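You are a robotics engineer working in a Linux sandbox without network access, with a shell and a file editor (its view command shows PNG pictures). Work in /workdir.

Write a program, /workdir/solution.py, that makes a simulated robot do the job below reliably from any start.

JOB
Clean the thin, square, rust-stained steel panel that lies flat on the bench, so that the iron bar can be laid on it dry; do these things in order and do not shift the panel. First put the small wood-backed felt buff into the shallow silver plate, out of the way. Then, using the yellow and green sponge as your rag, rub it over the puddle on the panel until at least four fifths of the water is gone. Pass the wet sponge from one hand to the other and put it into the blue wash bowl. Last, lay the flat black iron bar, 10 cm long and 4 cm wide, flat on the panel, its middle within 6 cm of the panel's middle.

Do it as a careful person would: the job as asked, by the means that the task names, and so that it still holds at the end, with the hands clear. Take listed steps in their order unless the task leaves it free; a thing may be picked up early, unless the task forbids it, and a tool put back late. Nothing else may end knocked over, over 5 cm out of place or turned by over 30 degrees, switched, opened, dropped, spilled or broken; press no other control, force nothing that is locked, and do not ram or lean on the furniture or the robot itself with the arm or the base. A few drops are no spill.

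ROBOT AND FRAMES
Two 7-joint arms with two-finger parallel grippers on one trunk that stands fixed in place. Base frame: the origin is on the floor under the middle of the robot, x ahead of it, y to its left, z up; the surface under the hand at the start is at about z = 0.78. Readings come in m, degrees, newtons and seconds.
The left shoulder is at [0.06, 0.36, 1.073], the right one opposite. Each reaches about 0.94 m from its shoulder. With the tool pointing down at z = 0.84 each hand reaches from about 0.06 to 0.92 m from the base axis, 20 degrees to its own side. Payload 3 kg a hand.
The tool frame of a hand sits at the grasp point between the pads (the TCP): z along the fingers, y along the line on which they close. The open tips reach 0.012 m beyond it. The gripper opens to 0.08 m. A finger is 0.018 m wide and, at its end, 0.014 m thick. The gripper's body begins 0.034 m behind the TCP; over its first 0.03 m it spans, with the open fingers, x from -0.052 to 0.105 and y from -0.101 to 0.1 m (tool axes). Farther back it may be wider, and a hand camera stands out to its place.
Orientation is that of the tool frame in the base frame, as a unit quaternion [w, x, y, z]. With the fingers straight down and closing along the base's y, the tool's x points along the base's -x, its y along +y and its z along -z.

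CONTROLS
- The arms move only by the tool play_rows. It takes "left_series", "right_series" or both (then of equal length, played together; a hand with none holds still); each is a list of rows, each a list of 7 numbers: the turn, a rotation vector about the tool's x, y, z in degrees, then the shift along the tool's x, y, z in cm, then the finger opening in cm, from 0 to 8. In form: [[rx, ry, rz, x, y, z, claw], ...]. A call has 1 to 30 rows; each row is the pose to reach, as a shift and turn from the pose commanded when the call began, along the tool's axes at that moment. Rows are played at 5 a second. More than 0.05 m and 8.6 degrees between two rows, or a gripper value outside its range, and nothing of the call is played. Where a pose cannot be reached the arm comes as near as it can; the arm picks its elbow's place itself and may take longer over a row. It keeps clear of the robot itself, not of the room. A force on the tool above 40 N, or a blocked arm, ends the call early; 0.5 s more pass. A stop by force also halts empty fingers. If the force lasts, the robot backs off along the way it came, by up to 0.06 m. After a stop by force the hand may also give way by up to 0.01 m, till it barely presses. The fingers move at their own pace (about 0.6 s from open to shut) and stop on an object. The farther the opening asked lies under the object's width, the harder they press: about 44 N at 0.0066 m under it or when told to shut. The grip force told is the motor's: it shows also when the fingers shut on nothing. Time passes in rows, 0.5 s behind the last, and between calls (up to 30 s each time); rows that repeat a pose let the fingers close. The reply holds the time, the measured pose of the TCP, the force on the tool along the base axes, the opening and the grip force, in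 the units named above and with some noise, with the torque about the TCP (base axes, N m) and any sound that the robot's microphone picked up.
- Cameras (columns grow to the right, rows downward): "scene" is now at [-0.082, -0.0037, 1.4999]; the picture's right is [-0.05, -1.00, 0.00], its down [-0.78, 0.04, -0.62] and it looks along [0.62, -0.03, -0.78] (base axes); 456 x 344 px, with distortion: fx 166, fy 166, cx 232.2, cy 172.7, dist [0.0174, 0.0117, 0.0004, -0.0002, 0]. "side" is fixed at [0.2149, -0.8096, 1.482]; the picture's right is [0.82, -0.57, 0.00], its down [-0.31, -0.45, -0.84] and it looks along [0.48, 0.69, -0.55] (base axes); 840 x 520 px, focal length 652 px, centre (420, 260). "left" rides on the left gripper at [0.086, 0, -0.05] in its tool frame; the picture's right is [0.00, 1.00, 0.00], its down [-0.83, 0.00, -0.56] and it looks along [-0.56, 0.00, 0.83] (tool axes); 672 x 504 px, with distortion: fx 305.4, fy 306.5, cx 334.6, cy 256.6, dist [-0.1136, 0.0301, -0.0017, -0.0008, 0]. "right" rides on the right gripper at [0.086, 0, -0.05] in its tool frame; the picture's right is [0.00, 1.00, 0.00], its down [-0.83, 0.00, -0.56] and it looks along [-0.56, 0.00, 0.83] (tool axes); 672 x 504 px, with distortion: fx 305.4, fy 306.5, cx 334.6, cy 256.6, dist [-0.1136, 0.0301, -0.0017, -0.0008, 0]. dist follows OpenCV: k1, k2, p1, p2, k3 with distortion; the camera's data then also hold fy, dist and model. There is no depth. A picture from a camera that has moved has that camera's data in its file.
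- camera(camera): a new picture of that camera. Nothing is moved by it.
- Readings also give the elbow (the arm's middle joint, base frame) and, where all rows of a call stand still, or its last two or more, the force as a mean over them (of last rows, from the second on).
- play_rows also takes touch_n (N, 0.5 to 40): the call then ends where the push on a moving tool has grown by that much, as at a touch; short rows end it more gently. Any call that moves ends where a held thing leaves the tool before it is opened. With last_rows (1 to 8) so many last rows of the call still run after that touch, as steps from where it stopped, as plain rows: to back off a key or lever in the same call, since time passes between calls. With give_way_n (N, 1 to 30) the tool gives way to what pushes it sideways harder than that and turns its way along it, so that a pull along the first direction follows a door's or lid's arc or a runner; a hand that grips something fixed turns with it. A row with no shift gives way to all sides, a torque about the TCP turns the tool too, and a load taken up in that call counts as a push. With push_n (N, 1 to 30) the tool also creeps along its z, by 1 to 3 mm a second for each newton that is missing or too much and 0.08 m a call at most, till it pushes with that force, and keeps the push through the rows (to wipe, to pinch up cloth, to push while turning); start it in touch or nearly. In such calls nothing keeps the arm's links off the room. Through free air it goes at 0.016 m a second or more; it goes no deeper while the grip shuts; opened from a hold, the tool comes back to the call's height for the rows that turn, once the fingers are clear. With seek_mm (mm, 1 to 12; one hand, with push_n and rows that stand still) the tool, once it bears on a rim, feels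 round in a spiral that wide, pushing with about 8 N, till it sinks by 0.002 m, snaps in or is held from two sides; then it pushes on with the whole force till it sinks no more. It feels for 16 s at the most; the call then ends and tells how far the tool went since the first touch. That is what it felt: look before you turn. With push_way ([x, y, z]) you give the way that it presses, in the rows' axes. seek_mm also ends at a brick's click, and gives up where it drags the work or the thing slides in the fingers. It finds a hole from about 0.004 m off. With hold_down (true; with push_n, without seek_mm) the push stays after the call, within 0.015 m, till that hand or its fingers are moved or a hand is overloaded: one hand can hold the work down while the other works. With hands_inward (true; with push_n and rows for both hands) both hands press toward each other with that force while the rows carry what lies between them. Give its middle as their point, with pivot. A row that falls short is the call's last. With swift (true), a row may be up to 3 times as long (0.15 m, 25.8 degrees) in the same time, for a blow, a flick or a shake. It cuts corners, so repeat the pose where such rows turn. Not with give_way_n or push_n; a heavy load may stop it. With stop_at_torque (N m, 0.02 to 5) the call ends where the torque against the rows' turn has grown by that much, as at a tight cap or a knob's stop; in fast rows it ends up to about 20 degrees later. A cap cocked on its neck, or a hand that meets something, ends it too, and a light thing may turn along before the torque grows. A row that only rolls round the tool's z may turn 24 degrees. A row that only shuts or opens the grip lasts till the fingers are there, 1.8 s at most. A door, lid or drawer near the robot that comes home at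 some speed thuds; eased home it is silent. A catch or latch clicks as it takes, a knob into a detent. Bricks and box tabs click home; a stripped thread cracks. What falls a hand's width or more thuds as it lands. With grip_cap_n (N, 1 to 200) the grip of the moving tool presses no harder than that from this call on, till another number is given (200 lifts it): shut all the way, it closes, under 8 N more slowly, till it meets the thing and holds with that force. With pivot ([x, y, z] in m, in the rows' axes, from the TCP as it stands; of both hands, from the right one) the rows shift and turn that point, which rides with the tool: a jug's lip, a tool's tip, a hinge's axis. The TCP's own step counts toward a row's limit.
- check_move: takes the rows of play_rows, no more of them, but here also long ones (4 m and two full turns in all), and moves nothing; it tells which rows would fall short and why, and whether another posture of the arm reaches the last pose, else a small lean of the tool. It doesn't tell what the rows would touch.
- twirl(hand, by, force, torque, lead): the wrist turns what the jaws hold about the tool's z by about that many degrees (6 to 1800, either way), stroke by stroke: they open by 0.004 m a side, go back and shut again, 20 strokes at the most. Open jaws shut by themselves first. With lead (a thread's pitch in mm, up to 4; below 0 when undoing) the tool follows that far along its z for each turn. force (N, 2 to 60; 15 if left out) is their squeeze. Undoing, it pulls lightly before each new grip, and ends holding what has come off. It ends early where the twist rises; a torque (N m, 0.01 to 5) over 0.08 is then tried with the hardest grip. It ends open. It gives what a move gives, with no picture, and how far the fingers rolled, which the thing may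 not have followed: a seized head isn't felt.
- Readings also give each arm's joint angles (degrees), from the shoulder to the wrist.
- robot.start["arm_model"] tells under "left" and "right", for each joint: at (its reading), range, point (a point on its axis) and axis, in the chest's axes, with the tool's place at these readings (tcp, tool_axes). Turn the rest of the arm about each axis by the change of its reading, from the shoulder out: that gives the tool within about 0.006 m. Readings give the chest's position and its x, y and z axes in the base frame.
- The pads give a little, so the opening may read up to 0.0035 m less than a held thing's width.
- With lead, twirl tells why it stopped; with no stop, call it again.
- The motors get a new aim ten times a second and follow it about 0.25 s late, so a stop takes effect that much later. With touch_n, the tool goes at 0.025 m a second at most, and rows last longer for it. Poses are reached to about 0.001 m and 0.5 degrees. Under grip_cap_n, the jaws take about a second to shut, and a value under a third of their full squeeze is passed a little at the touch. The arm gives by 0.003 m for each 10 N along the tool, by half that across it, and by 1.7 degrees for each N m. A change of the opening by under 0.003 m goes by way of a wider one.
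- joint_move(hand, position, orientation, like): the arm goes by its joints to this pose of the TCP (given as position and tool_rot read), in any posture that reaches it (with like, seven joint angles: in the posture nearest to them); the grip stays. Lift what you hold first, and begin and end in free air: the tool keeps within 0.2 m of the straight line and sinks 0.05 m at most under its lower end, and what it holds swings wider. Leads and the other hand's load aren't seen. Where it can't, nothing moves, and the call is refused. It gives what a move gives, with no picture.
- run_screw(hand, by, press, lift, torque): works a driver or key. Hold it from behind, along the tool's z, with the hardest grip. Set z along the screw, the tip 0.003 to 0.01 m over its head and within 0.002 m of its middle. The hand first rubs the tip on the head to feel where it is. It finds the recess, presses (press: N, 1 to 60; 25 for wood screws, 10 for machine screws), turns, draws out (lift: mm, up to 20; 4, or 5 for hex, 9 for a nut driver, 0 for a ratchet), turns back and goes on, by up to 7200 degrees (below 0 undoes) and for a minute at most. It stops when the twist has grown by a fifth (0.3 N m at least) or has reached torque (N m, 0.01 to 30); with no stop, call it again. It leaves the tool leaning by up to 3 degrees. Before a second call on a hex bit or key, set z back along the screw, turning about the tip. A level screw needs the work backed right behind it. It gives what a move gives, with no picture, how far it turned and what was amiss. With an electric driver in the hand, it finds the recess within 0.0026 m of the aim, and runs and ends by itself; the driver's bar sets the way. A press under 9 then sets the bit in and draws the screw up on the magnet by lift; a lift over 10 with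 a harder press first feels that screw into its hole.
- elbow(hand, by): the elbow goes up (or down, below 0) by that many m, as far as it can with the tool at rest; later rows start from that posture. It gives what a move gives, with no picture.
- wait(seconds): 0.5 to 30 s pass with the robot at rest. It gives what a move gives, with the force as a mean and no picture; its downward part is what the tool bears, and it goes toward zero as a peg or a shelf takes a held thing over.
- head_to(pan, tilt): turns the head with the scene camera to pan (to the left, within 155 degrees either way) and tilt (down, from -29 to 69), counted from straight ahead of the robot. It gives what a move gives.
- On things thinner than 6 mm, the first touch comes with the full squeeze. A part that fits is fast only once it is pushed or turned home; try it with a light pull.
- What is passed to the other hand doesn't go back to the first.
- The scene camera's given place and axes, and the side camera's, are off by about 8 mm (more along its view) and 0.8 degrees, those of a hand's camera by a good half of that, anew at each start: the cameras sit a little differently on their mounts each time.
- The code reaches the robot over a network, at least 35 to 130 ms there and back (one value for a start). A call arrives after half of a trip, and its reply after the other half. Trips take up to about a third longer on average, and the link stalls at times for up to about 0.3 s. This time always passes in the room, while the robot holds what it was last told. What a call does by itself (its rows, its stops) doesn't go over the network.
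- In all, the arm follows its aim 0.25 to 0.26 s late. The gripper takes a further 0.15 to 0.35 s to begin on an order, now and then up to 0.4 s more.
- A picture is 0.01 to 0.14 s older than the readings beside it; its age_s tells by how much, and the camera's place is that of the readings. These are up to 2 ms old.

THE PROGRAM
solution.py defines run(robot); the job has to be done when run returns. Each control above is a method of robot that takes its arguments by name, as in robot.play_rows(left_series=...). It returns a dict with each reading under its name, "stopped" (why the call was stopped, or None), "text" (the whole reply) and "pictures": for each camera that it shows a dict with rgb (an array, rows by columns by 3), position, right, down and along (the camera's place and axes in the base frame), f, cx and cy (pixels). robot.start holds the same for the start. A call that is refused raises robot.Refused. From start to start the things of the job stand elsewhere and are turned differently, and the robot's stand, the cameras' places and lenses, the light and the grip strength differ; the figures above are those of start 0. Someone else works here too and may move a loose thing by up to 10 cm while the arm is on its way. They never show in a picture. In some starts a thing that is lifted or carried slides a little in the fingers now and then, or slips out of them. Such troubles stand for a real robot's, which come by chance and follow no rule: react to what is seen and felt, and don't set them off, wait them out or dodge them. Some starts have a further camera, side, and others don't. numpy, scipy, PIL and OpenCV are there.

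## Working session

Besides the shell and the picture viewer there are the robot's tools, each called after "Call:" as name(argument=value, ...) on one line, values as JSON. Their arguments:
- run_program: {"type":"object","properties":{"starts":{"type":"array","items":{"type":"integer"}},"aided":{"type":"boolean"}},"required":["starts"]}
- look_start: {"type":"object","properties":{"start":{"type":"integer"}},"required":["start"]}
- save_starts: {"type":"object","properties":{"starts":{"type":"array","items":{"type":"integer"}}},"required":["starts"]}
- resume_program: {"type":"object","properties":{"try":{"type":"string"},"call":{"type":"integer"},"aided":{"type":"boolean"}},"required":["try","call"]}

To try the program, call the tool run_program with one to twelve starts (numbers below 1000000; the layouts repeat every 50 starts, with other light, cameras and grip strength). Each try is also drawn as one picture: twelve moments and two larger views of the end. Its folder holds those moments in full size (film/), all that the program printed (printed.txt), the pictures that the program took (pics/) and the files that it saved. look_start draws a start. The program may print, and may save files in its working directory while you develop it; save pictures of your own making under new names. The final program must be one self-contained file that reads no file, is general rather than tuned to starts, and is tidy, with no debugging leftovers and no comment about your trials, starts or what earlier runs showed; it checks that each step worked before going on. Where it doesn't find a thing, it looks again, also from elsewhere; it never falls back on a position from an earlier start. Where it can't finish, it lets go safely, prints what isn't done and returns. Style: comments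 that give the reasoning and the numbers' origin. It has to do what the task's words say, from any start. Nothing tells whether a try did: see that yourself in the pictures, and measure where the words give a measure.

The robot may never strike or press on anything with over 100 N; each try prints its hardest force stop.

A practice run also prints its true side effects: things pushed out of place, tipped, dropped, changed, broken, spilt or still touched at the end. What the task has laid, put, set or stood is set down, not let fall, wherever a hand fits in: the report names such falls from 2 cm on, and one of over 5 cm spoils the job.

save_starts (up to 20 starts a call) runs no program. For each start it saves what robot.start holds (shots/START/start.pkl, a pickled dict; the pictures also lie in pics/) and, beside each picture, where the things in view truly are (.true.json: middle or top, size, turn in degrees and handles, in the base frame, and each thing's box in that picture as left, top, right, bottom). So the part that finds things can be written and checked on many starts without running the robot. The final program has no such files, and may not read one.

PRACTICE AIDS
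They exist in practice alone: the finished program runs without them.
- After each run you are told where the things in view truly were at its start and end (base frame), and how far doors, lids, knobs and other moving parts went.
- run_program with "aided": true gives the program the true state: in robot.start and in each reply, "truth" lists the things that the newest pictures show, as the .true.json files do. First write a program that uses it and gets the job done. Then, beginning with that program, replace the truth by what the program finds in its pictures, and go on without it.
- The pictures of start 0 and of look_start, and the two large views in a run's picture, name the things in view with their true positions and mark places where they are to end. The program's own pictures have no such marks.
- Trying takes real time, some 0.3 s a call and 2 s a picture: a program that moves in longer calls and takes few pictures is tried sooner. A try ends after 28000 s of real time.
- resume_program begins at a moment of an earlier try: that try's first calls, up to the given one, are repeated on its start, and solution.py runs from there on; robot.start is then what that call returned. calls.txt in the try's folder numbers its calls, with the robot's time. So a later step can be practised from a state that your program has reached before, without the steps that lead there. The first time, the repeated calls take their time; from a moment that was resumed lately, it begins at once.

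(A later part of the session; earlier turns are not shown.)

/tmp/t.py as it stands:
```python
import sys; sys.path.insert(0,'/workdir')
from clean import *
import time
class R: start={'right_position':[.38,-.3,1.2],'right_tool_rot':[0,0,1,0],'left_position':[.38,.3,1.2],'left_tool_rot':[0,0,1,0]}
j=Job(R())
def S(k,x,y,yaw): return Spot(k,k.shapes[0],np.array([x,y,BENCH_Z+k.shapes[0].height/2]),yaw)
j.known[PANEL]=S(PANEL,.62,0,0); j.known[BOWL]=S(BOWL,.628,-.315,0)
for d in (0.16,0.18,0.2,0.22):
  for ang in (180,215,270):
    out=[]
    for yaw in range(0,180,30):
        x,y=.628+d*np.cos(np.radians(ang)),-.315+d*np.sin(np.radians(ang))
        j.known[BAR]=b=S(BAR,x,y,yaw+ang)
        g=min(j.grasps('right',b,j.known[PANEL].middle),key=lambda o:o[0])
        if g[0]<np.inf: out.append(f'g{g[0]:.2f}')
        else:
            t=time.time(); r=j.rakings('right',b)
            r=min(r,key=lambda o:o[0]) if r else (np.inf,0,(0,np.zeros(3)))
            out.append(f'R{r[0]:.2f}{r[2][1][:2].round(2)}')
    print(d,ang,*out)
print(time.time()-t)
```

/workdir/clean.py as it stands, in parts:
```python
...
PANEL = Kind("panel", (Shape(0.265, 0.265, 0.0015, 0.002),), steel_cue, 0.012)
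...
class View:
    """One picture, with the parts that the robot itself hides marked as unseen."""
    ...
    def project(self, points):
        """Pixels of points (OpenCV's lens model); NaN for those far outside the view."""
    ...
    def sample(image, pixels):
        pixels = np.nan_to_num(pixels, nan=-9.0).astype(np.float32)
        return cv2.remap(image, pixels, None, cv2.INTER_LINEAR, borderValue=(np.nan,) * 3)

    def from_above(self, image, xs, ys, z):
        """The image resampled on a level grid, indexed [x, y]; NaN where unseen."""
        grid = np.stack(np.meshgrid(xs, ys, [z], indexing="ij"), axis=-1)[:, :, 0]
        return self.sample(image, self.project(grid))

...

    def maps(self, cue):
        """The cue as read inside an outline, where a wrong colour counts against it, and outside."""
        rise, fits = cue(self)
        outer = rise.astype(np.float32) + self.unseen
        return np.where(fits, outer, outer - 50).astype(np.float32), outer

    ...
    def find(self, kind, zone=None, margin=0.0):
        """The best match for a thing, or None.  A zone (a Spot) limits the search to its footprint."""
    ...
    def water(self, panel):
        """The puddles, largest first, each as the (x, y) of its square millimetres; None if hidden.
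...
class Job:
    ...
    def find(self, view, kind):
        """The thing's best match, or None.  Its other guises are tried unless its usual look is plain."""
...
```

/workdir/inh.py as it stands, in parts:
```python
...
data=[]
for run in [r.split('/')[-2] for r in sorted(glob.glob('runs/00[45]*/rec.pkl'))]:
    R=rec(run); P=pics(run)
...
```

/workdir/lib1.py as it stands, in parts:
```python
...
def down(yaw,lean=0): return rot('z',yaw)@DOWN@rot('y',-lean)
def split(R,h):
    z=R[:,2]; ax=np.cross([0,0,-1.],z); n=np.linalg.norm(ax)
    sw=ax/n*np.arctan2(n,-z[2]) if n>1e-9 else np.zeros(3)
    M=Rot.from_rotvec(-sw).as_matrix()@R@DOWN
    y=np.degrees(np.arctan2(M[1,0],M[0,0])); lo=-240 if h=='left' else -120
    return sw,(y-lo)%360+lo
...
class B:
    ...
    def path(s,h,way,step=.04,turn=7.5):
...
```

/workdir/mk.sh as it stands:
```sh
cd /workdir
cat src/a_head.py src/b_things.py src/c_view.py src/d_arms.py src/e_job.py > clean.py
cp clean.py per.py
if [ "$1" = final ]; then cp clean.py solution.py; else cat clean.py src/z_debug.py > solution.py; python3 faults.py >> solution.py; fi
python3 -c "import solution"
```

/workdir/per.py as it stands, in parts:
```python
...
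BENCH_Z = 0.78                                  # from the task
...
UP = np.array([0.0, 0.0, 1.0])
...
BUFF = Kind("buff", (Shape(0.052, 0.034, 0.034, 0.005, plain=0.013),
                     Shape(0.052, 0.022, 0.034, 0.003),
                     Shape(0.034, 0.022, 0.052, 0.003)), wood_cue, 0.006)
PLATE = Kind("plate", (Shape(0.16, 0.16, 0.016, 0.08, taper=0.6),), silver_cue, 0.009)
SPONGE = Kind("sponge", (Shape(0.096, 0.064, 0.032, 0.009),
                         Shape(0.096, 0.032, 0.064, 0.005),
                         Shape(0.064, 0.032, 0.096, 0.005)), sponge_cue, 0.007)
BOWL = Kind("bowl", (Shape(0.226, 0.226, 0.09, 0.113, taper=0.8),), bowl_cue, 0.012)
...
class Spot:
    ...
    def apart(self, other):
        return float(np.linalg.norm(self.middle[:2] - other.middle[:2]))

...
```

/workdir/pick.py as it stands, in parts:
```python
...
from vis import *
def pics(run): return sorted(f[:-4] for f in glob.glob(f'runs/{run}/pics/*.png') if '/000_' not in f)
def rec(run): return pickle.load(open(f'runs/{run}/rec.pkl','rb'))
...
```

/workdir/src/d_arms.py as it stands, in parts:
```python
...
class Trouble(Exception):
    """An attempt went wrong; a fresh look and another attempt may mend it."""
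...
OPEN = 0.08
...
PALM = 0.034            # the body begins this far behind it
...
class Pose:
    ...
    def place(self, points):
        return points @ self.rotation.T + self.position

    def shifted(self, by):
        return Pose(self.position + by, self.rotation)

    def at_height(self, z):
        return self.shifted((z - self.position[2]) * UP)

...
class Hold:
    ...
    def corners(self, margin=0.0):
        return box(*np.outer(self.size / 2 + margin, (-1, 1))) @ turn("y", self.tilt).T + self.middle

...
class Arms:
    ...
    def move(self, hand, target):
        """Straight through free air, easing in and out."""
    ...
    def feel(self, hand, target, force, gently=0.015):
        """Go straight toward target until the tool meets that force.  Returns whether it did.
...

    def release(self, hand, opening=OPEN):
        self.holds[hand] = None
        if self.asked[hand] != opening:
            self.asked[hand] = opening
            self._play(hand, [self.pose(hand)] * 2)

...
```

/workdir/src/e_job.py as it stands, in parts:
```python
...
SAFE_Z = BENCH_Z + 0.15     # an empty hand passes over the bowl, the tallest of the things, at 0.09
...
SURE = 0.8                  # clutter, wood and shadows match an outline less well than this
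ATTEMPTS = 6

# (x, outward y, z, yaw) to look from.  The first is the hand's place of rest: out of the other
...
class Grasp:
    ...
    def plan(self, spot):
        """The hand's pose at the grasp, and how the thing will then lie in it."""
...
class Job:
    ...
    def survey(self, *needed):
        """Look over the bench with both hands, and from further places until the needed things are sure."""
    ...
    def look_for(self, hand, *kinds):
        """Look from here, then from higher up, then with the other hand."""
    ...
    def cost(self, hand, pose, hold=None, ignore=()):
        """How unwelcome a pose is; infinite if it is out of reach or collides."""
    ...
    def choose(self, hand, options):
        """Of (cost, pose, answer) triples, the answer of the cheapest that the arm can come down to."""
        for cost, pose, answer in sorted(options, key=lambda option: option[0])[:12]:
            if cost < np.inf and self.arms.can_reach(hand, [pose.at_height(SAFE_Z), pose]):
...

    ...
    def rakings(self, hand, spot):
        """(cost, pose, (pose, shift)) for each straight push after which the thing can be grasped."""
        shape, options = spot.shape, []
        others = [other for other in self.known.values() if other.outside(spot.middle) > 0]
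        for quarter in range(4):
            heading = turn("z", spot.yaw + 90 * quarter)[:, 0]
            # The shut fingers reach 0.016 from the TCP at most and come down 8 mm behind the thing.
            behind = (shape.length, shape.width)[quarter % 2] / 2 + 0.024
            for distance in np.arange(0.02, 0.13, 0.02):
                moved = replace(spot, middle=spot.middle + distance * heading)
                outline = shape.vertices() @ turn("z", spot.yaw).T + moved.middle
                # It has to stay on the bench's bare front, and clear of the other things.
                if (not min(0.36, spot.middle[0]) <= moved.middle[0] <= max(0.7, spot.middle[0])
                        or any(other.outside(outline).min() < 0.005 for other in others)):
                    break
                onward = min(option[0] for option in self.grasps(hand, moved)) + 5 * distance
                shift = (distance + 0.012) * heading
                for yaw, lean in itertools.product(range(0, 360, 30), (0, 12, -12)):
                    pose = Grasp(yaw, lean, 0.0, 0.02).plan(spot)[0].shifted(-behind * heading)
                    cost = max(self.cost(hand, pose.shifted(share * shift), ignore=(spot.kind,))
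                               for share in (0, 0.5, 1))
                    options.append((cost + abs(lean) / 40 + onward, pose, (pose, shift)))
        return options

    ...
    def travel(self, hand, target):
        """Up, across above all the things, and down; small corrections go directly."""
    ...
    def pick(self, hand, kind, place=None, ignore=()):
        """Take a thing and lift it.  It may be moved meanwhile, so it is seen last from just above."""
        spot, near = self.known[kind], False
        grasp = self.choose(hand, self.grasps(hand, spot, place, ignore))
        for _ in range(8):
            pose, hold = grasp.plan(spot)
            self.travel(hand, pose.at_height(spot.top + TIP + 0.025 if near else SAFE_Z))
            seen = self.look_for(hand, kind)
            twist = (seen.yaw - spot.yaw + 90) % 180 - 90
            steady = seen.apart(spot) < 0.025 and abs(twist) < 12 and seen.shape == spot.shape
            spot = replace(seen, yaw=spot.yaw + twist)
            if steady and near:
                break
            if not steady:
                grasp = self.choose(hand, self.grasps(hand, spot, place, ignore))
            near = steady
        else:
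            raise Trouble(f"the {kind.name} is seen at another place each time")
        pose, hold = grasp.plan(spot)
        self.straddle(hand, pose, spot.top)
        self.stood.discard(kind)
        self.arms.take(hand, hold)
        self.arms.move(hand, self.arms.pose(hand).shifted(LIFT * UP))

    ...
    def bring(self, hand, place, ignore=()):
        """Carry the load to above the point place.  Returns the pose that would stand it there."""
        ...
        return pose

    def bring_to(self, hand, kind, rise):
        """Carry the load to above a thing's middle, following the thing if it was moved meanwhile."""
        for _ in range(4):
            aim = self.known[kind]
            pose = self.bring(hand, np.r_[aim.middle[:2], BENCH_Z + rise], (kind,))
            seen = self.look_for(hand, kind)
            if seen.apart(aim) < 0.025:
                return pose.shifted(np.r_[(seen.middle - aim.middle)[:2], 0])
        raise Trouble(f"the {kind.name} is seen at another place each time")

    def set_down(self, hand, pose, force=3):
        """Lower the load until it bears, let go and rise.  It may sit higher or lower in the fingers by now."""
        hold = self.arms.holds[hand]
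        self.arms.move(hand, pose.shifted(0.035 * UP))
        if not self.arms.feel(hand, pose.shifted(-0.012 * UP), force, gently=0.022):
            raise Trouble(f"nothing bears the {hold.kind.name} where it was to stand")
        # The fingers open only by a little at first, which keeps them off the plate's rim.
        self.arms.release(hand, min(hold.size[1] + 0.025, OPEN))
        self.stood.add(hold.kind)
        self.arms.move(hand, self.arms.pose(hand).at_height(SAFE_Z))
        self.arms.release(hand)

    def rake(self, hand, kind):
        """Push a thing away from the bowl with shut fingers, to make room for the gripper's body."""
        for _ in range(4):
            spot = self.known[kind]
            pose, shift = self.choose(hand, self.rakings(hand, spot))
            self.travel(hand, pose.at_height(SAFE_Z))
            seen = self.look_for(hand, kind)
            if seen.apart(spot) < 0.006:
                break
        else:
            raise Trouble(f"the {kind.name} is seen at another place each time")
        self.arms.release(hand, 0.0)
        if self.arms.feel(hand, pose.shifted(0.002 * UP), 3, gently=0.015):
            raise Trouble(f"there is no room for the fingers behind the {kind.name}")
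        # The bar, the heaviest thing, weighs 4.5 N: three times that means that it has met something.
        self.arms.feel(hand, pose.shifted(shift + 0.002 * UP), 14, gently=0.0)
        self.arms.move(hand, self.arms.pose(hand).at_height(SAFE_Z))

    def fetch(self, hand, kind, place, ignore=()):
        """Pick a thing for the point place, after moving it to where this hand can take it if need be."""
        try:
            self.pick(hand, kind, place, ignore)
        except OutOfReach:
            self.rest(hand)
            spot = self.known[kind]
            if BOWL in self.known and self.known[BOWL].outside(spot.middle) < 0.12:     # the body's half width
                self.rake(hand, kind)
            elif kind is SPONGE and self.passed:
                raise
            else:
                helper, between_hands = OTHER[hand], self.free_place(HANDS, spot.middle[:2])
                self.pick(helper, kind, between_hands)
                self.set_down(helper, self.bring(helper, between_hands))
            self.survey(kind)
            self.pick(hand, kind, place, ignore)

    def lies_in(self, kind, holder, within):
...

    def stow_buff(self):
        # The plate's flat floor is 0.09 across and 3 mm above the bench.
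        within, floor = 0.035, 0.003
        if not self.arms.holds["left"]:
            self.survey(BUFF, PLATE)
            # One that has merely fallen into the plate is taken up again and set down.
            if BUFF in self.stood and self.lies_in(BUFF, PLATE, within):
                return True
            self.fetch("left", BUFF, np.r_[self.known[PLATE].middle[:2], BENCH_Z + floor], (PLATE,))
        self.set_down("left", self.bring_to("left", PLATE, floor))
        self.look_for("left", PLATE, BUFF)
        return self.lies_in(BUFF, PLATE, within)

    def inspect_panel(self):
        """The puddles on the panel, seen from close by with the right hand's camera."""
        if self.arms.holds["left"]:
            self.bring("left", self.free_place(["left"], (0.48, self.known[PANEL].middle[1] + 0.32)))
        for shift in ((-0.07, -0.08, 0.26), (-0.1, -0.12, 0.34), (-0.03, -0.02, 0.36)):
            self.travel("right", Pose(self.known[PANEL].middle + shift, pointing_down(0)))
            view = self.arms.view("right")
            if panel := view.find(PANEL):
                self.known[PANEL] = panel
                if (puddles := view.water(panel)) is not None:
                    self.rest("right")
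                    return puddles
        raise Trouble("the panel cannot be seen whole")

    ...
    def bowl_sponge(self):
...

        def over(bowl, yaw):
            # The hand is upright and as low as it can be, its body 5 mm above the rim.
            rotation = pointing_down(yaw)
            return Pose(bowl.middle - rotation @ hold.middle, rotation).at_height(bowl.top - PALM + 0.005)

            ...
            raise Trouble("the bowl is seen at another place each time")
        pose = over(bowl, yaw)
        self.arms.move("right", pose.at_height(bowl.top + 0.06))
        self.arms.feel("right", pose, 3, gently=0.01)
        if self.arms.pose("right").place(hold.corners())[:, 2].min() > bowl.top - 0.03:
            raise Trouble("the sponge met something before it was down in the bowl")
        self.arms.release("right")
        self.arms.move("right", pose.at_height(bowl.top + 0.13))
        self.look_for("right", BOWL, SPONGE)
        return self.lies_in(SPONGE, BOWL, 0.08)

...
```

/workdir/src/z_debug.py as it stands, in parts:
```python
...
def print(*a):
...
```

```bash
cd /workdir && cat > /tmp/w.py <<'E'
import sys,glob,json,pickle; sys.path.insert(0,'/workdir')
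from clean import *
from PIL import Image
def load(f,h=()):
    p=json.load(open(f+'.json')); p['rgb']=np.array(Image.open(f+'.png').convert('RGB')); return View(p,h),p
def tint(run):
    fs=sorted(f[:-4] for f in glob.glob(run+'/pics/*.png') if '/000_' not in f)
    rec=pickle.load(open(run+'/rec.pkl','rb'))
    ins=[i for i,r in enumerate(rec) if r['asked']==['panel']]
    v,_=load(fs[ins[0]],rec[ins[0]]['hidden']); pn=v.find(PANEL); w=v.water(pn)[0]
    out=[]
    for i in (ins[0],ins[-1]):
        v,_=load(fs[i],rec[i]['hidden']); c=w.mean(0)
        ring=c+(w-c)*2; ring=ring[np.linalg.norm(ring-c,axis=1)>0.04]
        g=lambda im,P: v.sample(im,v.project(np.c_[P,np.full(len(P),pn.top)])[None])[0]
        A=np.c_[np.ones(len(ring)),g(v.light,ring)]; k=np.linalg.lstsq(A,g(v.blue-v.red,ring),rcond=None)[0]
        e=lambda P: np.median(g(v.blue-v.red,P)-k[0]-k[1]*g(v.light,P))
        out.append(round(float(e(w)-e(ring)),3))
    return out
for run in sorted(glob.glob('runs/008*')): print(run,tint(run))
E
python3 /tmp/w.py
```

```text
runs/008_start14 [0.117, -0.002]
runs/008_start18 [0.112, -0.0]
runs/008_start19 [0.118, 0.001]
runs/008_start51 [0.112, -0.001]
runs/008_start57 [0.121, 0.001]
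runs/008_start63 [0.115, 0.001]
runs/008_start67 [0.11, 0.002]
runs/008_start8 [0.117, 0.0]
```

```bash
cd /workdir && python3 - <<'E'
p='src/d_arms.py'; s=open(p).read()
s=s.replace('''    def release(self, hand, opening=OPEN):
        self.holds''','''    def release(self, hand, opening=OPEN):
        """Hold nothing, with the fingers that far apart."""
        self.holds''')
open(p,'w').write(s)
p='src/e_job.py'; s=open(p).read()
def cut(a,b,new):
    global s
    i=s.index(a); j=s.index(b,i); s=s[:i]+new+s[j:]
cut('    def bring_to(','    def set_down(','''    def follow(self, hand, kind, go):
        """Go to above a thing by go(spot), and again if it was moved meanwhile.

        Returns go's answer, and the small level shift that the closer look adds to it.
        """
        for _ in range(4):
            aim = self.known[kind]
            answer = go(aim)
            seen = self.look_for(hand, kind)
            if seen.apart(aim) < MOVED:
                return answer, np.r_[(seen.middle - aim.middle)[:2], 0]
        raise Trouble(f"the {kind.name} is seen at another place each time")

''')
cut('    def rake(','    def fetch(','''    def rake(self, hand, kind):
        """Push a thing away from the bowl with shut fingers, to make room for the gripper's body."""
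        def hover(spot):
            pose, push = self.choose(hand, self.rakings(hand, spot))
            self.travel(hand, pose.at_height(SAFE_Z))
            return pose, push

        (pose, push), shift = self.follow(hand, kind, hover)
        self.arms.release(hand, 0.0)
        if not self.arms.feel(hand, pose.shifted(shift), 3):
            # The bar, the heaviest thing, weighs 4.5 N: three times that means that it has met something.
            self.arms.feel(hand, pose.shifted(shift + push), 14, gently=0.0)
        self.arms.move(hand, self.arms.pose(hand).at_height(SAFE_Z))

''')
s=s.replace('"""(cost, pose, (pose, shift)) for each straight push','"""(cost, pose, (pose, push)) for each straight push')
s=s.replace('''                shift = (distance + 0.012) * heading
''','''                push = (distance + 0.012) * heading
''')
s=s.replace(".plan(spot)[0].shifted(-behind * heading)",".plan(spot)[0].shifted(0.002 * UP - behind * heading)")
s=s.replace("pose.shifted(share * shift)","pose.shifted(share * push)").replace("pose, (pose, shift)))","pose, (pose, push)))")
s=s.replace("steady = seen.apart(spot) < 0.025 and","steady = seen.apart(spot) < MOVED and")
s=s.replace('''ATTEMPTS = 6
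''','''MOVED = 0.025               # two sightings of a thing at rest differ by less: 0.8 degrees over 1 m, and 8 mm
ATTEMPTS = 6
''')
cut('    def stow_buff(','    def inspect_panel(','''    def stow_buff(self):
        within = 0.035      # the plate's flat floor is 0.09 across

        def floor(plate):
            return np.r_[plate.middle[:2], BENCH_Z + 0.003]

        if not self.arms.holds["left"]:
            self.survey(BUFF, PLATE, BOWL)      # the bowl as an obstacle
            # One that has merely fallen into the plate is taken up again and set down.
            if BUFF in self.stood and self.lies_in(BUFF, PLATE, within):
                return True
            self.fetch("left", BUFF, floor(self.known[PLATE]), (PLATE,))
        pose, shift = self.follow("left", PLATE, lambda plate: self.bring("left", floor(plate), (PLATE,)))
        self.set_down("left", pose.shifted(shift))
        self.look_for("left", PLATE, BUFF)
        return self.lies_in(BUFF, PLATE, within)

''')
cut('        def over(bowl, yaw):','        self.look_for("right", BOWL, SPONGE)','''        def hover(bowl):
            # The hand will be upright and as low as it can be, its body 5 mm above the rim.
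            poses = [Pose(bowl.middle - rotation @ hold.middle, rotation).at_height(bowl.top - PALM + 0.005)
                     for rotation in map(pointing_down, range(0, 360, 15))]
            pose = self.choose("right", [(self.cost("right", p, hold, (BOWL,)), p, p) for p in poses])
            self.travel("right", pose.at_height(bowl.top + 0.13))
            return pose

        pose, shift = self.follow("right", BOWL, hover)
        pose, rim = pose.shifted(shift), self.known[BOWL].top
        self.arms.move("right", pose.at_height(rim + 0.06))
        self.arms.feel("right", pose, 3, gently=0.01)
        if self.arms.pose("right").place(hold.corners())[:, 2].min() > rim - 0.03:
            raise Trouble("the sponge met something before it was down in the bowl")
        self.arms.release("right")
        self.arms.move("right", pose.at_height(rim + 0.13))
''')
open(p,'w').write(s)
E
grep -n "bring_to\|0\.025" src/e_job.py; sh mk.sh; python3 /tmp/t.py | sed -n 7,9p
```

```text
8:MOVED = 0.025               # two sightings of a thing at rest differ by less: 0.8 degrees over 1 m, and 8 mm
136:        return strain(hand, pose) + 60 * max(0.025 - room, 0) + 8 * max(body[:, 0].max() - 0.8, 0)
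220:        if np.linalg.norm((here.position - target.position)[:2]) > 0.025 or here.gap_to(target)[1] > 12:
265:            self.travel(hand, pose.at_height(spot.top + TIP + 0.025 if near else SAFE_Z))
328:        self.arms.release(hand, min(hold.size[1] + 0.025, OPEN))
406:        ends = box((-0.025, 0.025), (-0.025, 0.025), [0])
0.2 180 g0.29 g0.41 R2.28[-0.05 -0.08] R1.95[0.   0.13] R2.33[-0.05  0.08] g0.46
0.2 215 g0.32 g0.51 R2.26[ 0.01 -0.09] R1.96[ 0.08 -0.11] R2.26[-0.08  0.04] g0.40
0.2 270 g0.53 g0.80 R2.24[ 0.08 -0.05] R2.13[-0.13  0.  ] R2.58[-0.08 -0.05] g0.51
```

Call:
run_program(starts=[58,113,104,116,109,115], aided=true)

```text
start 58: the program ran to its end; ended at 258 s after 107 calls; force stops 0; side effects: none; picture: runs/009_start58/film.png
truly, at the start (base frame, m): felt buff middle [0.7, -0.07, 0.798], turned -90.0 degrees; silver offering plate middle [0.724, 0.308, 0.788], turned 85.0 degrees; sponge middle [0.493, 0.285, 0.796]; wash bowl middle [0.628, -0.315, 0.825], turned 108.0 degrees; flat iron bar middle [0.429, -0.296, 0.787], turned -31.0 degrees; steel heat plate middle [0.62, 0.0, 0.781], turned -90.0 degrees; silver crown middle [0.951, -0.395, 0.875], turned -87.0 degrees; tracing punch middle [0.966, -0.315, 0.851], turned -67.0 degrees
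truly, at the end (base frame, m): felt buff middle [0.73, 0.307, 0.802], turned -30.0 degrees; silver offering plate middle [0.724, 0.308, 0.788], turned 85.0 degrees; sponge middle [0.625, -0.32, 0.811]; wash bowl middle [0.628, -0.315, 0.825], turned 108.0 degrees; flat iron bar middle [0.613, 0.015, 0.788], turned -30.0 degrees; steel heat plate middle [0.62, 0.0, 0.781], turned -90.0 degrees
truly, parts that move: middle left upper drawer slides from 0 (shut) to 340 (open) mm: 0 at the start, 0 to 0 on the way, 0 at the end; middle left lower drawer slides from 0 (shut) to 340 (open) mm: 0 at the start, 0 to 0 on the way, 0 at the end; far left upper drawer slides from 0 (shut) to 340 (open) mm: 0 at the start, 0 to 0 on the way, 0 at the end; far left lower drawer slides from 0 (shut) to 340 (open) mm: 0 at the start, 0 to 0 on the way, 0 at the end; scale tare button slides from 0 (shut) to 2 (open) mm: -0 at the start, -0 to -0 on the way, -0 at the end; middle right upper drawer slides from 0 (shut) to 340 (open) mm: 0 at the start, 0 to 0 on the way, 0 at the end
43.3 done: put the buff into the plate
81.4 water on the panel: 22.1 of 22.1 cm2
112.3 water on the panel: 0.0 of 22.1 cm2
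112.3 done: wipe up the puddle
145.3 done: pass the sponge to the other hand
162.5 done: put the sponge into the bowl
254.4 done: lay the bar on the panel
254.4 done: see that buff and sponge are still in place

start 113: the program ran to its end; ended at 208 s after 93 calls; force stops 0; side effects: none; picture: runs/009_start113/film.png
truly, at the start (base frame, m): felt buff middle [0.7, -0.12, 0.798], turned -90.0 degrees; silver offering plate middle [0.667, 0.202, 0.788], turned -1.0 degrees; sponge middle [0.434, 0.218, 0.796]; wash bowl middle [0.696, -0.312, 0.825], turned 172.0 degrees; flat iron bar middle [0.484, -0.294, 0.787], turned -164.0 degrees; steel heat plate middle [0.62, -0.05, 0.781], turned -90.0 degrees
truly, at the end (base frame, m): felt buff middle [0.667, 0.208, 0.802], turned -44.0 degrees; silver offering plate middle [0.667, 0.202, 0.788], turned -1.0 degrees; sponge middle [0.696, -0.314, 0.811]; wash bowl middle [0.696, -0.312, 0.825], turned 172.0 degrees; flat iron bar middle [0.63, -0.045, 0.788], turned 165.0 degrees; steel heat plate middle [0.62, -0.05, 0.781], turned -90.0 degrees
truly, parts that move: middle left upper drawer slides from 0 (shut) to 340 (open) mm: 0 at the start, 0 to 0 on the way, 0 at the end; middle left lower drawer slides from 0 (shut) to 340 (open) mm: 0 at the start, 0 to 0 on the way, 0 at the end; far left upper drawer slides from 0 (shut) to 340 (open) mm: 0 at the start, 0 to 0 on the way, 0 at the end; far left lower drawer slides from 0 (shut) to 340 (open) mm: 0 at the start, 0 to 0 on the way, 0 at the end; scale tare button slides from 0 (shut) to 2 (open) mm: -0 at the start, -0 to -0 on the way, -0 at the end
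40.2 done: put the buff into the plate
75.6 water on the panel: 22.6 of 22.6 cm2
105.4 water on the panel: 0.0 of 22.6 cm2
105.4 done: wipe up the puddle
137.0 done: pass the sponge to the other hand
153.8 done: put the sponge into the bowl
203.0 done: lay the bar on the panel
203.0 done: see that buff and sponge are still in place

start 104: the program ran to its end; ended at 220 s after 101 calls; force stops 0; side effects: none; picture: runs/009_start104/film.png
truly, at the start (base frame, m): felt buff middle [0.7, -0.12, 0.798], turned -90.0 degrees; silver offering plate middle [0.828, 0.222, 0.788], turned 2.0 degrees; sponge middle [0.54, 0.232, 0.796]; wash bowl middle [0.624, -0.386, 0.825], turned -21.0 degrees; flat iron bar middle [0.404, -0.257, 0.787], turned -42.0 degrees; steel heat plate middle [0.62, -0.05, 0.781], turned -90.0 degrees
truly, at the end (base frame, m): felt buff middle [0.833, 0.215, 0.802], turned 0.0 degrees; silver offering plate middle [0.828, 0.222, 0.788], turned 2.0 degrees; sponge middle [0.608, -0.39, 0.811]; wash bowl middle [0.624, -0.386, 0.825], turned -21.0 degrees; flat iron bar middle [0.621, -0.046, 0.788], turned -45.0 degrees; steel heat plate middle [0.62, -0.05, 0.781], turned -90.0 degrees
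truly, parts that move: middle left upper drawer slides from 0 (shut) to 340 (open) mm: 0 at the start, 0 to 0 on the way, 0 at the end; middle left lower drawer slides from 0 (shut) to 340 (open) mm: 0 at the start, 0 to 0 on the way, 0 at the end; scale tare button slides from 0 (shut) to 2 (open) mm: -0 at the start, -0 to -0 on the way, -0 at the end; far left upper drawer slides from 0 (shut) to 340 (open) mm: 0 at the start, 0 to 0 on the way, 0 at the end; far left lower drawer slides from 0 (shut) to 340 (open) mm: 0 at the start, 0 to 0 on the way, 0 at the end
56.5 done: put the buff into the plate
91.7 water on the panel: 28.3 of 28.3 cm2
121.9 water on the panel: 0.0 of 28.3 cm2
121.9 done: wipe up the puddle
153.1 done: pass the sponge to the other hand
169.5 done: put the sponge into the bowl
215.6 done: lay the bar on the panel
215.6 done: see that buff and sponge are still in place

start 116: the program ran to its end; ended at 240 s after 107 calls; force stops 0; side effects: none; picture: runs/009_start116/film.png
truly, at the start (base frame, m): felt buff middle [0.7, -0.12, 0.798], turned -90.0 degrees; silver offering plate middle [0.718, 0.238, 0.788], turned 157.0 degrees; sponge middle [0.538, 0.172, 0.796]; wash bowl middle [0.688, -0.508, 0.825], turned -93.0 degrees; flat iron bar middle [0.65, -0.252, 0.787], turned 151.0 degrees; steel heat plate middle [0.62, -0.05, 0.781], turned -90.0 degrees
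truly, at the end (base frame, m): felt buff middle [0.714, 0.238, 0.802], turned -30.0 degrees; silver offering plate middle [0.718, 0.238, 0.788], turned 157.0 degrees; sponge middle [0.681, -0.507, 0.811]; wash bowl middle [0.688, -0.508, 0.825], turned -93.0 degrees; flat iron bar middle [0.621, -0.042, 0.788], turned 150.0 degrees; steel heat plate middle [0.62, -0.05, 0.781], turned -90.0 degrees
truly, parts that move: middle left upper drawer slides from 0 (shut) to 340 (open) mm: 0 at the start, 0 to 0 on the way, 0 at the end; middle left lower drawer slides from 0 (shut) to 340 (open) mm: 0 at the start, 0 to 0 on the way, 0 at the end; scale tare button slides from 0 (shut) to 2 (open) mm: -0 at the start, -0 to -0 on the way, -0 at the end; far left upper drawer slides from 0 (shut) to 340 (open) mm: 0 at the start, 0 to 0 on the way, 0 at the end; far left lower drawer slides from 0 (shut) to 340 (open) mm: 0 at the start, 0 to 0 on the way, 0 at the end
38.7 done: put the buff into the plate
67.3 trouble: the sponge is not in the left hand
109.7 water on the panel: 22.6 of 22.6 cm2
139.5 water on the panel: 0.0 of 22.6 cm2
139.5 done: wipe up the puddle
172.1 done: pass the sponge to the other hand
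189.9 done: put the sponge into the bowl
235.9 done: lay the bar on the panel
235.9 done: see that buff and sponge are still in place

start 109: the program ran to its end; ended at 210 s after 92 calls; force stops 0; side effects: none; picture: runs/009_start109/film.png
truly, at the start (base frame, m): felt buff middle [0.75, -0.12, 0.798], turned -90.0 degrees; silver offering plate middle [0.823, 0.198, 0.788], turned 16.0 degrees; sponge middle [0.551, 0.388, 0.796]; wash bowl middle [0.707, -0.465, 0.825], turned -28.0 degrees; flat iron bar middle [0.56, -0.243, 0.787], turned 44.0 degrees; steel heat plate middle [0.67, -0.05, 0.781], turned -90.0 degrees
truly, at the end (base frame, m): felt buff middle [0.822, 0.193, 0.802], turned -89.0 degrees; silver offering plate middle [0.823, 0.198, 0.788], turned 16.0 degrees; sponge middle [0.704, -0.463, 0.811]; wash bowl middle [0.707, -0.465, 0.825], turned -28.0 degrees; flat iron bar middle [0.662, -0.053, 0.788], turned 105.0 degrees; steel heat plate middle [0.67, -0.05, 0.781], turned -90.0 degrees
truly, parts that move: middle left upper drawer slides from 0 (shut) to 340 (open) mm: 0 at the start, 0 to 0 on the way, 0 at the end; middle left lower drawer slides from 0 (shut) to 340 (open) mm: 0 at the start, 0 to 0 on the way, 0 at the end; scale tare button slides from 0 (shut) to 2 (open) mm: -0 at the start, -0 to -0 on the way, -0 at the end; far left upper drawer slides from 0 (shut) to 340 (open) mm: 0 at the start, 0 to 0 on the way, 0 at the end; far left lower drawer slides from 0 (shut) to 340 (open) mm: 0 at the start, 0 to 0 on the way, 0 at the end
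40.9 done: put the buff into the plate
77.9 water on the panel: 20.6 of 20.6 cm2
109.2 water on the panel: 0.0 of 20.6 cm2
109.2 done: wipe up the puddle
140.2 done: pass the sponge to the other hand
157.2 done: put the sponge into the bowl
204.9 done: lay the bar on the panel
204.9 done: see that buff and sponge are still in place

start 115: the program ran to its end; ended at 225 s after 99 calls; force stops 0; side effects: none; picture: runs/009_start115/film.png
truly, at the start (base frame, m): felt buff middle [0.537, -0.019, 0.798], turned 177.0 degrees; silver offering plate middle [0.752, 0.475, 0.788], turned -179.0 degrees; sponge middle [0.415, 0.432, 0.796]; wash bowl middle [0.689, -0.28, 0.825], turned -10.0 degrees; flat iron bar middle [0.402, -0.282, 0.787], turned -2.0 degrees; steel heat plate middle [0.611, 0.057, 0.781], turned 177.0 degrees
truly, at the end (base frame, m): felt buff middle [0.748, 0.479, 0.802], turned -180.0 degrees; silver offering plate middle [0.752, 0.475, 0.788], turned -179.0 degrees; sponge middle [0.687, -0.288, 0.811]; wash bowl middle [0.689, -0.28, 0.825], turned -10.0 degrees; flat iron bar middle [0.612, 0.062, 0.788], turned -15.0 degrees; steel heat plate middle [0.611, 0.057, 0.781], turned 177.0 degrees
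truly, parts that move: middle left upper drawer slides from 0 (shut) to 340 (open) mm: 0 at the start, 0 to 0 on the way, 0 at the end; middle left lower drawer slides from 0 (shut) to 340 (open) mm: 0 at the start, 0 to 0 on the way, 0 at the end; scale tare button slides from 0 (shut) to 2 (open) mm: -0 at the start, -0 to -0 on the way, -0 at the end; far left upper drawer slides from 0 (shut) to 340 (open) mm: 0 at the start, 0 to 0 on the way, 0 at the end; far left lower drawer slides from 0 (shut) to 340 (open) mm: 0 at the start, 0 to 0 on the way, 0 at the end; middle right upper drawer slides from 0 (shut) to 340 (open) mm: 0 at the start, 0 to 0 on the way, 0 at the end
42.1 done: put the buff into the plate
90.6 water on the panel: 21.2 of 21.2 cm2
120.9 water on the panel: 0.0 of 21.2 cm2
120.9 done: wipe up the puddle
151.7 done: pass the sponge to the other hand
168.6 done: put the sponge into the bowl
221.3 done: lay the bar on the panel
221.3 done: see that buff and sponge are still in place
```

```bash
cd /workdir && echo == 116; sed -n '/done: put the buff/,/water on/p' runs/009_start116/log.txt | grep -v "see#.* \(panel\|buff\|plate\|bar\|bowl\) " | cut -c1-215 | head -26; echo == 115;  sed -n '/done: put the buff/,/water on/p' runs/009_start115/log.txt | grep -v "see#.* \(buff\|plate\|bar\) " | cut -c1-150 | head -32
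```

```text
== 116
>>> done: put the buff into the plate
43.5 left n17 [] [0.3796, 0.3004, 1.1993] F[-0.5, 0.7, 0.4] w0.0797 g0.2 j[17, -43, -4, 138, -3, 85, 14] e[-0.08, 0.41, 1.36]  
   see#6 left sponge [0.539 0.169 0.796] yaw 59 sc 0.98 sh0 sponge d 0.53 ERR [ 1. -3.]
   see#7 right sponge [0.54  0.18  0.796] yaw 59 sc 0.99 sh0 sponge d 0.70 ERR [2. 8.]
   check every row is in reach
55.1 left n27 [] [0.5352, 0.1622, 0.931] F[-0.3, -0.6, -0.7] w0.0797 g0.1 j[39, 6, -16, 134, 3, 40, -100] e[0.16, 0.31, 1.38]  
   see#8 left sponge [0.536 0.172 0.796] yaw 57 sc 0.99 sh0 sponge d 0.20 ERR [-2. -0.]
57.5 left n5 [] [0.5324, 0.1644, 0.848] F[0.5, 0.0, 1.1] w0.0797 g0.0 j[40, 17, -16, 135, 10, 29, -107] e[0.2, 0.27, 1.35]  
   see#9 left sponge [0.536 0.17  0.796] yaw 59 sc 1.00 sh0 sponge d 0.13 ERR [-2. -2.]
59.2 left n3 [] [0.5319, 0.1638, 0.8362] F[0.1, 0.0, 0.5] w0.0797 g0.1 j[39, 19, -16, 135, 11, 27, -106] e[0.21, 0.27, 1.35]  
61.8 left n10 [('touch_n', 3)] [0.5321, 0.1634, 0.8023] F[0.2, -0.1, 0.0] w0.0797 g0.0 j[38, 24, -13, 134, 13, 23, -107] e[0.23, 0.25, 1.33]  
64.7 left n3 [] [0.5322, 0.163, 0.8028] F[-0.7, 0.5, 1.1] w0.0424 g6.4 j[38, 24, -13, 134, 13, 23, -107] e[0.23, 0.25, 1.33]  
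67.3 left n5 [] [0.5323, 0.1633, 0.8475] F[0.2, 0.3, 0.8] w0.0568 g0.9 j[39, 17, -15, 135, 9, 28, -104] e[0.21, 0.27, 1.35] stopped in row 5 (left hand): the held thing left the tool; the commanded pose is now the m
>>> trouble: the sponge is not in the left hand
68.7 left n2 [] [0.5324, 0.1633, 0.8475] F[0.1, 0.3, -0.8] w0.0795 g0.0 j[39, 17, -15, 135, 9, 28, -104] e[0.21, 0.27, 1.35]  
70.3 left n5 [] [0.5315, 0.1631, 0.9293] F[1.1, 1.1, 0.8] w0.0795 g0.0 j[40, 6, -17, 135, 3, 40, -100] e[0.16, 0.31, 1.38]  
76.3 left n27 [] [0.381, 0.3003, 1.2007] F[0.9, -0.1, -0.1] w0.0795 g0.0 j[16, -42, -4, 138, -3, 84, 14] e[-0.09, 0.41, 1.36]  
   see#10 left sponge [0.541 0.166 0.796] yaw 59 sc 0.99 sh0 sponge d 0.54 ERR [ 2. -4.]
   see#11 right sponge [0.541 0.178 0.796] yaw 59 sc 0.99 sh0 sponge d 0.70 ERR [2. 8.]
   check every row is in reach
88.4 left n27 [] [0.5359, 0.1603, 0.9285] F[0.3, -0.1, -0.4] w0.0795 g0.1 j[40, 7, -17, 133, 3, 40, -100] e[0.16, 0.3, 1.38]  
   see#12 left sponge [0.536 0.168 0.796] yaw 59 sc 1.00 sh0 sponge d 0.20 ERR [-3. -2.]
90.5 left n5 [] [0.5324, 0.161, 0.8486] F[0.6, 0.4, 0.3] w0.0795 g0.0 j[39, 17, -16, 135, 10, 29, -105] e[0.2, 0.27, 1.35]  
   see#13 left sponge [0.538 0.169 0.796] yaw 59 sc 1.00 sh0 sponge d 0.13 ERR [-1. -1.]
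92.0 left n3 [] [0.5335, 0.1618, 0.8366] F[0.3, -0.5, 0.0] w0.0795 g0.0 j[39, 19, -15, 135, 11, 27, -106] e[0.21, 0.26, 1.34]  
94.6 left n10 [('touch_n', 3)] [0.5335, 0.1616, 0.8022] F[-0.4, -0.7, 0.5] w0.0795 g0.0 j[37, 24, -13, 134, 12, 23, -106] e[0.23, 0.25, 1.33]  
== 115
>>> done: put the buff into the plate
47.2 left n19 [] [0.382, 0.2973, 1.2] F[-0.3, -0.2, -0.1] w0.0797 g0.2 j[-11, -44, 16, 137, 11, 86, -1] e[-0.09, 0.31, 1.35]  
   see#6 left panel [0.611 0.061 0.781] yaw 87 sc 0.99 sh0 steel d 0.61 ERR [-0.  4.]
   see#6 left bowl [ 0.696 -0.283  0.825] yaw 0 sc 0.85 sh0 bowl d 0.82 ERR [ 7. -3.]
   see#6 left sponge [0.414 0.436 0.796] yaw 71 sc 0.97 sh0 sponge d 0.49 ERR [-1.  4.]
   see#7 right panel [0.606 0.055 0.781] yaw -3 sc 0.98 sh0 steel d 0.67 ERR [-5. -2.]
   see#7 right bowl [ 0.691 -0.28   0.825] yaw 0 sc 1.00 sh0 bowl d 0.58 ERR [2. 0.]
   see#7 right sponge none
   check every row is in reach
59.4 left n17 [] [0.4154, 0.4431, 0.9282] F[0.6, 0.0, 1.9] w0.0797 g0.0 j[-37, -19, 27, 161, 14, 36, 49] e[0.06, 0.31, 1.4]  
   see#8 left sponge [0.409 0.433 0.796] yaw 252 sc 1.00 sh0 sponge d 0.20 ERR [-6.  1.]
61.9 left n5 [] [0.4116, 0.4418, 0.8492] F[0.4, 0.3, -0.2] w0.0797 g0.0 j[-41, -3, 29, 163, 5, 19, 55] e[0.13, 0.37, 1.39]  
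   see#9 left sponge [0.408 0.433 0.796] yaw 71 sc 1.00 sh0 sponge d 0.13 ERR [-7.  1.]
64.0 left n3 [] [0.4093, 0.4405, 0.8367] F[0.1, 0.8, -0.3] w0.0797 g0.1 j[-42, 0, 29, 164, 1, 16, 58] e[0.14, 0.38, 1.39]  
66.2 left n10 [('touch_n', 3)] [0.4106, 0.4402, 0.8116] F[0.7, -0.5, 1.6] w0.0796 g0.5 j[-40, 7, 24, 162, -14, 12, 69] e[0.17, 0.41, 1.38] stopped in 
67.4 left n3 [] [0.4103, 0.4398, 0.8347] F[0.0, -0.1, 0.5] w0.0798 g0.1 j[-42, 1, 29, 163, -2, 16, 61] e[0.14, 0.38, 1.39]  
68.5 left n3 [] [0.4039, 0.4432, 0.8357] F[-0.6, -0.7, 0.2] w0.0798 g0.0 j[-42, 0, 29, 165, 0, 15, 58] e[0.14, 0.38, 1.39]  
70.3 left n10 [('touch_n', 3)] [0.4039, 0.4438, 0.8172] F[0.6, -0.5, 3.3] w0.0799 g0.5 j[-42, 5, 26, 164, -8, 12, 63] e[0.16, 0.4, 1.38] stopped in ro
71.5 left n3 [] [0.4033, 0.4429, 0.8359] F[0.3, -0.2, -0.4] w0.0798 g0.0 j[-42, 0, 29, 164, 1, 16, 57] e[0.14, 0.38, 1.39]  
72.7 left n3 [] [0.4164, 0.44, 0.8356] F[-0.1, 0.3, -0.2] w0.0798 g0.2 j[-42, 1, 29, 162, -2, 17, 60] e[0.15, 0.38, 1.38]  
75.3 left n10 [('touch_n', 3)] [0.4178, 0.438, 0.8027] F[-0.1, -0.2, 0.8] w0.0798 g0.0 j[-37, 10, 20, 161, -19, 11, 73] e[0.18, 0.42, 1.37]  
77.3 left n3 [] [0.4179, 0.4381, 0.8026] F[-0.4, 0.6, 2.2] w0.0443 g6.2 j[-37, 10, 20, 161, -19, 11, 73] e[0.18, 0.42, 1.37]  
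78.9 left n5 [] [0.4177, 0.4386, 0.8467] F[0.7, 0.4, -0.3] w0.0443 g6.0 j[-41, -1, 29, 162, 1, 19, 59] e[0.14, 0.37, 1.39]  
   check every row is in reach
82.8 left n14 [] [0.4771, 0.3819, 0.8485] F[-0.7, 0.1, -0.1] w0.0443 g6.2 j[-41, 6, 36, 153, -9, 22, 18] e[0.16, 0.39, 1.38]  
86.4 right n15 [] [0.5402, -0.0201, 1.0418] F[0.3, -0.8, -0.3] w0.0801 g0.0 j[22, 9, 14, 112, -2, 59, 37] e[0.17, -0.29, 1.37]  
   see#10 right panel [0.611 0.055 0.781] yaw -3 sc 0.99 sh0 steel d 0.36 ERR [-0. -2.]
90.6 right n15 [] [0.3795, -0.2989, 1.1985] F[-0.6, 0.0, 0.0] w0.0801 g0.0 j[14, -43, -2, 138, -2, 84, 12] e[-0.09, -0.4, 1.36]  
>>> water on the panel: 21.2 of 21.2 cm2
```

```bash
cd /workdir && python3 - <<'E'
import glob,re
for f in sorted(glob.glob('runs/00[789]*/log.txt')):
    step=0; hi=set()
    for l in open(f):
        if l.startswith('>>> done'): step+=1
        m=re.match(r'[\d.]+ (\w+) n\d+ \[.*?\] \[([-\d.]+), ([-\d.]+), ([\d.]+)\] F.* w([\d.]+) g([\d.]+)',l)
        if m and step in (0,1,4) and float(m[4])>.9 and float(m[5])>.02 and float(m[6])>3: hi.add(step)
    print(f.split('/')[1][4:],hi or '',end='; ')
E
```

```text
start10 ; start12 {4}; start3 ; start5 ; start6 ; start8 ; start14 ; start18 ; start19 ; start51 {4}; start57 ; start63 ; start67 {4}; start8 {4}; start104 ; start109 ; start113 ; start115 ; start116 ; start58 {4}; 
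```

```bash
cd /workdir && cat > /tmp/w.py <<'E'
import sys,glob,json,pickle; sys.path.insert(0,'/workdir')
from clean import *
from PIL import Image
for run in ['007_start5','007_start12','008_start8','008_start14','008_start18','009_start109','009_start115']:
    fs=sorted(f[:-4] for f in glob.glob(f'runs/{run}/pics/*.png') if '/000_' not in f)
    rec=pickle.load(open(f'runs/{run}/rec.pkl','rb'))
    p=json.load(open(fs[1]+'.json')); p['rgb']=np.array(Image.open(fs[1]+'.png').convert('RGB')); v=View(p)
    xs=np.arange(.15,.45,.002); L=v.from_above(v.light,xs,np.array([-.6,-.55,-.1,0.0]),BENCH_Z)
    print(run,rec[1]['truth']['steel heat plate']['centre'],[round(xs[np.nanargmax(np.diff(L[:,k]))],3) for k in range(4)])
E
python3 /tmp/w.py
```

```text
007_start5 [0.57, 0.0, 0.781] [np.float64(0.278), np.float64(0.278), np.float64(0.278), np.float64(0.278)]
007_start12 [0.57, 0.0, 0.781] [np.float64(0.272), np.float64(0.272), np.float64(0.278), np.float64(0.28)]
008_start8 [0.62, 0.0, 0.781] [np.float64(0.33), np.float64(0.33), np.float64(0.312), np.float64(0.312)]
008_start14 [0.631, -0.003, 0.781] [np.float64(0.326), np.float64(0.326), np.float64(0.328), np.float64(0.312)]
008_start18 [0.67, 0.0, 0.781] [np.float64(0.372), np.float64(0.372), np.float64(0.334), np.float64(0.376)]
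009_start109 [0.67, -0.05, 0.781] [np.float64(0.374), np.float64(0.374), np.float64(0.374), np.float64(0.374)]
009_start115 [0.611, 0.057, 0.781] [np.float64(0.332), np.float64(0.332), np.float64(0.326), np.float64(0.306)]
```

```bash
cd /workdir && python3 - <<'E'
p='src/c_view.py'; s=open(p).read()
s=s.replace('''    def maps(self, cue):''','''    def bench_edge(self):
        """The x at which the bench begins: the steepest rise from the dark floor, summed along the edge."""
        xs, ys = np.arange(0.2, 0.5, 0.01), self.eye[1] + np.arange(-0.25, 0.25, 0.01)
        strip = self.from_above(np.clip(self.light, -1, 0) + self.unseen, xs, ys, BENCH_Z)
        return xs[np.nansum(strip[2:] - strip[:-2], axis=1).argmax() + 1]

    def maps(self, cue):''')
open(p,'w').write(s)
E
sh mk.sh; cat > /tmp/w.py <<'E'
import sys,glob,json,pickle,collections; sys.path.insert(0,'/workdir')
from clean import *
from PIL import Image
C=collections.Counter()
for run in sorted(glob.glob('runs/00[4-9]*')):
    fs=sorted(f[:-4] for f in glob.glob(f'{run}/pics/*.png') if '/000_' not in f)
    rec=pickle.load(open(f'{run}/rec.pkl','rb'))
    px=rec[1]['truth']['steel heat plate']['centre'][0]; stand=round((px-.62)/.05)*.05
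    for i,r in enumerate(rec):
        if len(set(r['asked']))>=6:
            p=json.load(open(fs[i]+'.json')); p['rgb']=np.array(Image.open(fs[i]+'.png').convert('RGB')); v=View(p,r['hidden'])
            C[(round(stand,2),round(float(v.bench_edge()-stand),2))]+=1
print(sorted(C.items()))
E
python3 /tmp/w.py
```

```text
[((-0.05, 0.33), 38), ((0.0, 0.32), 11), ((0.0, 0.33), 172), ((0.0, 0.34), 87), ((0.05, 0.33), 30), ((0.05, 0.34), 4)]
```

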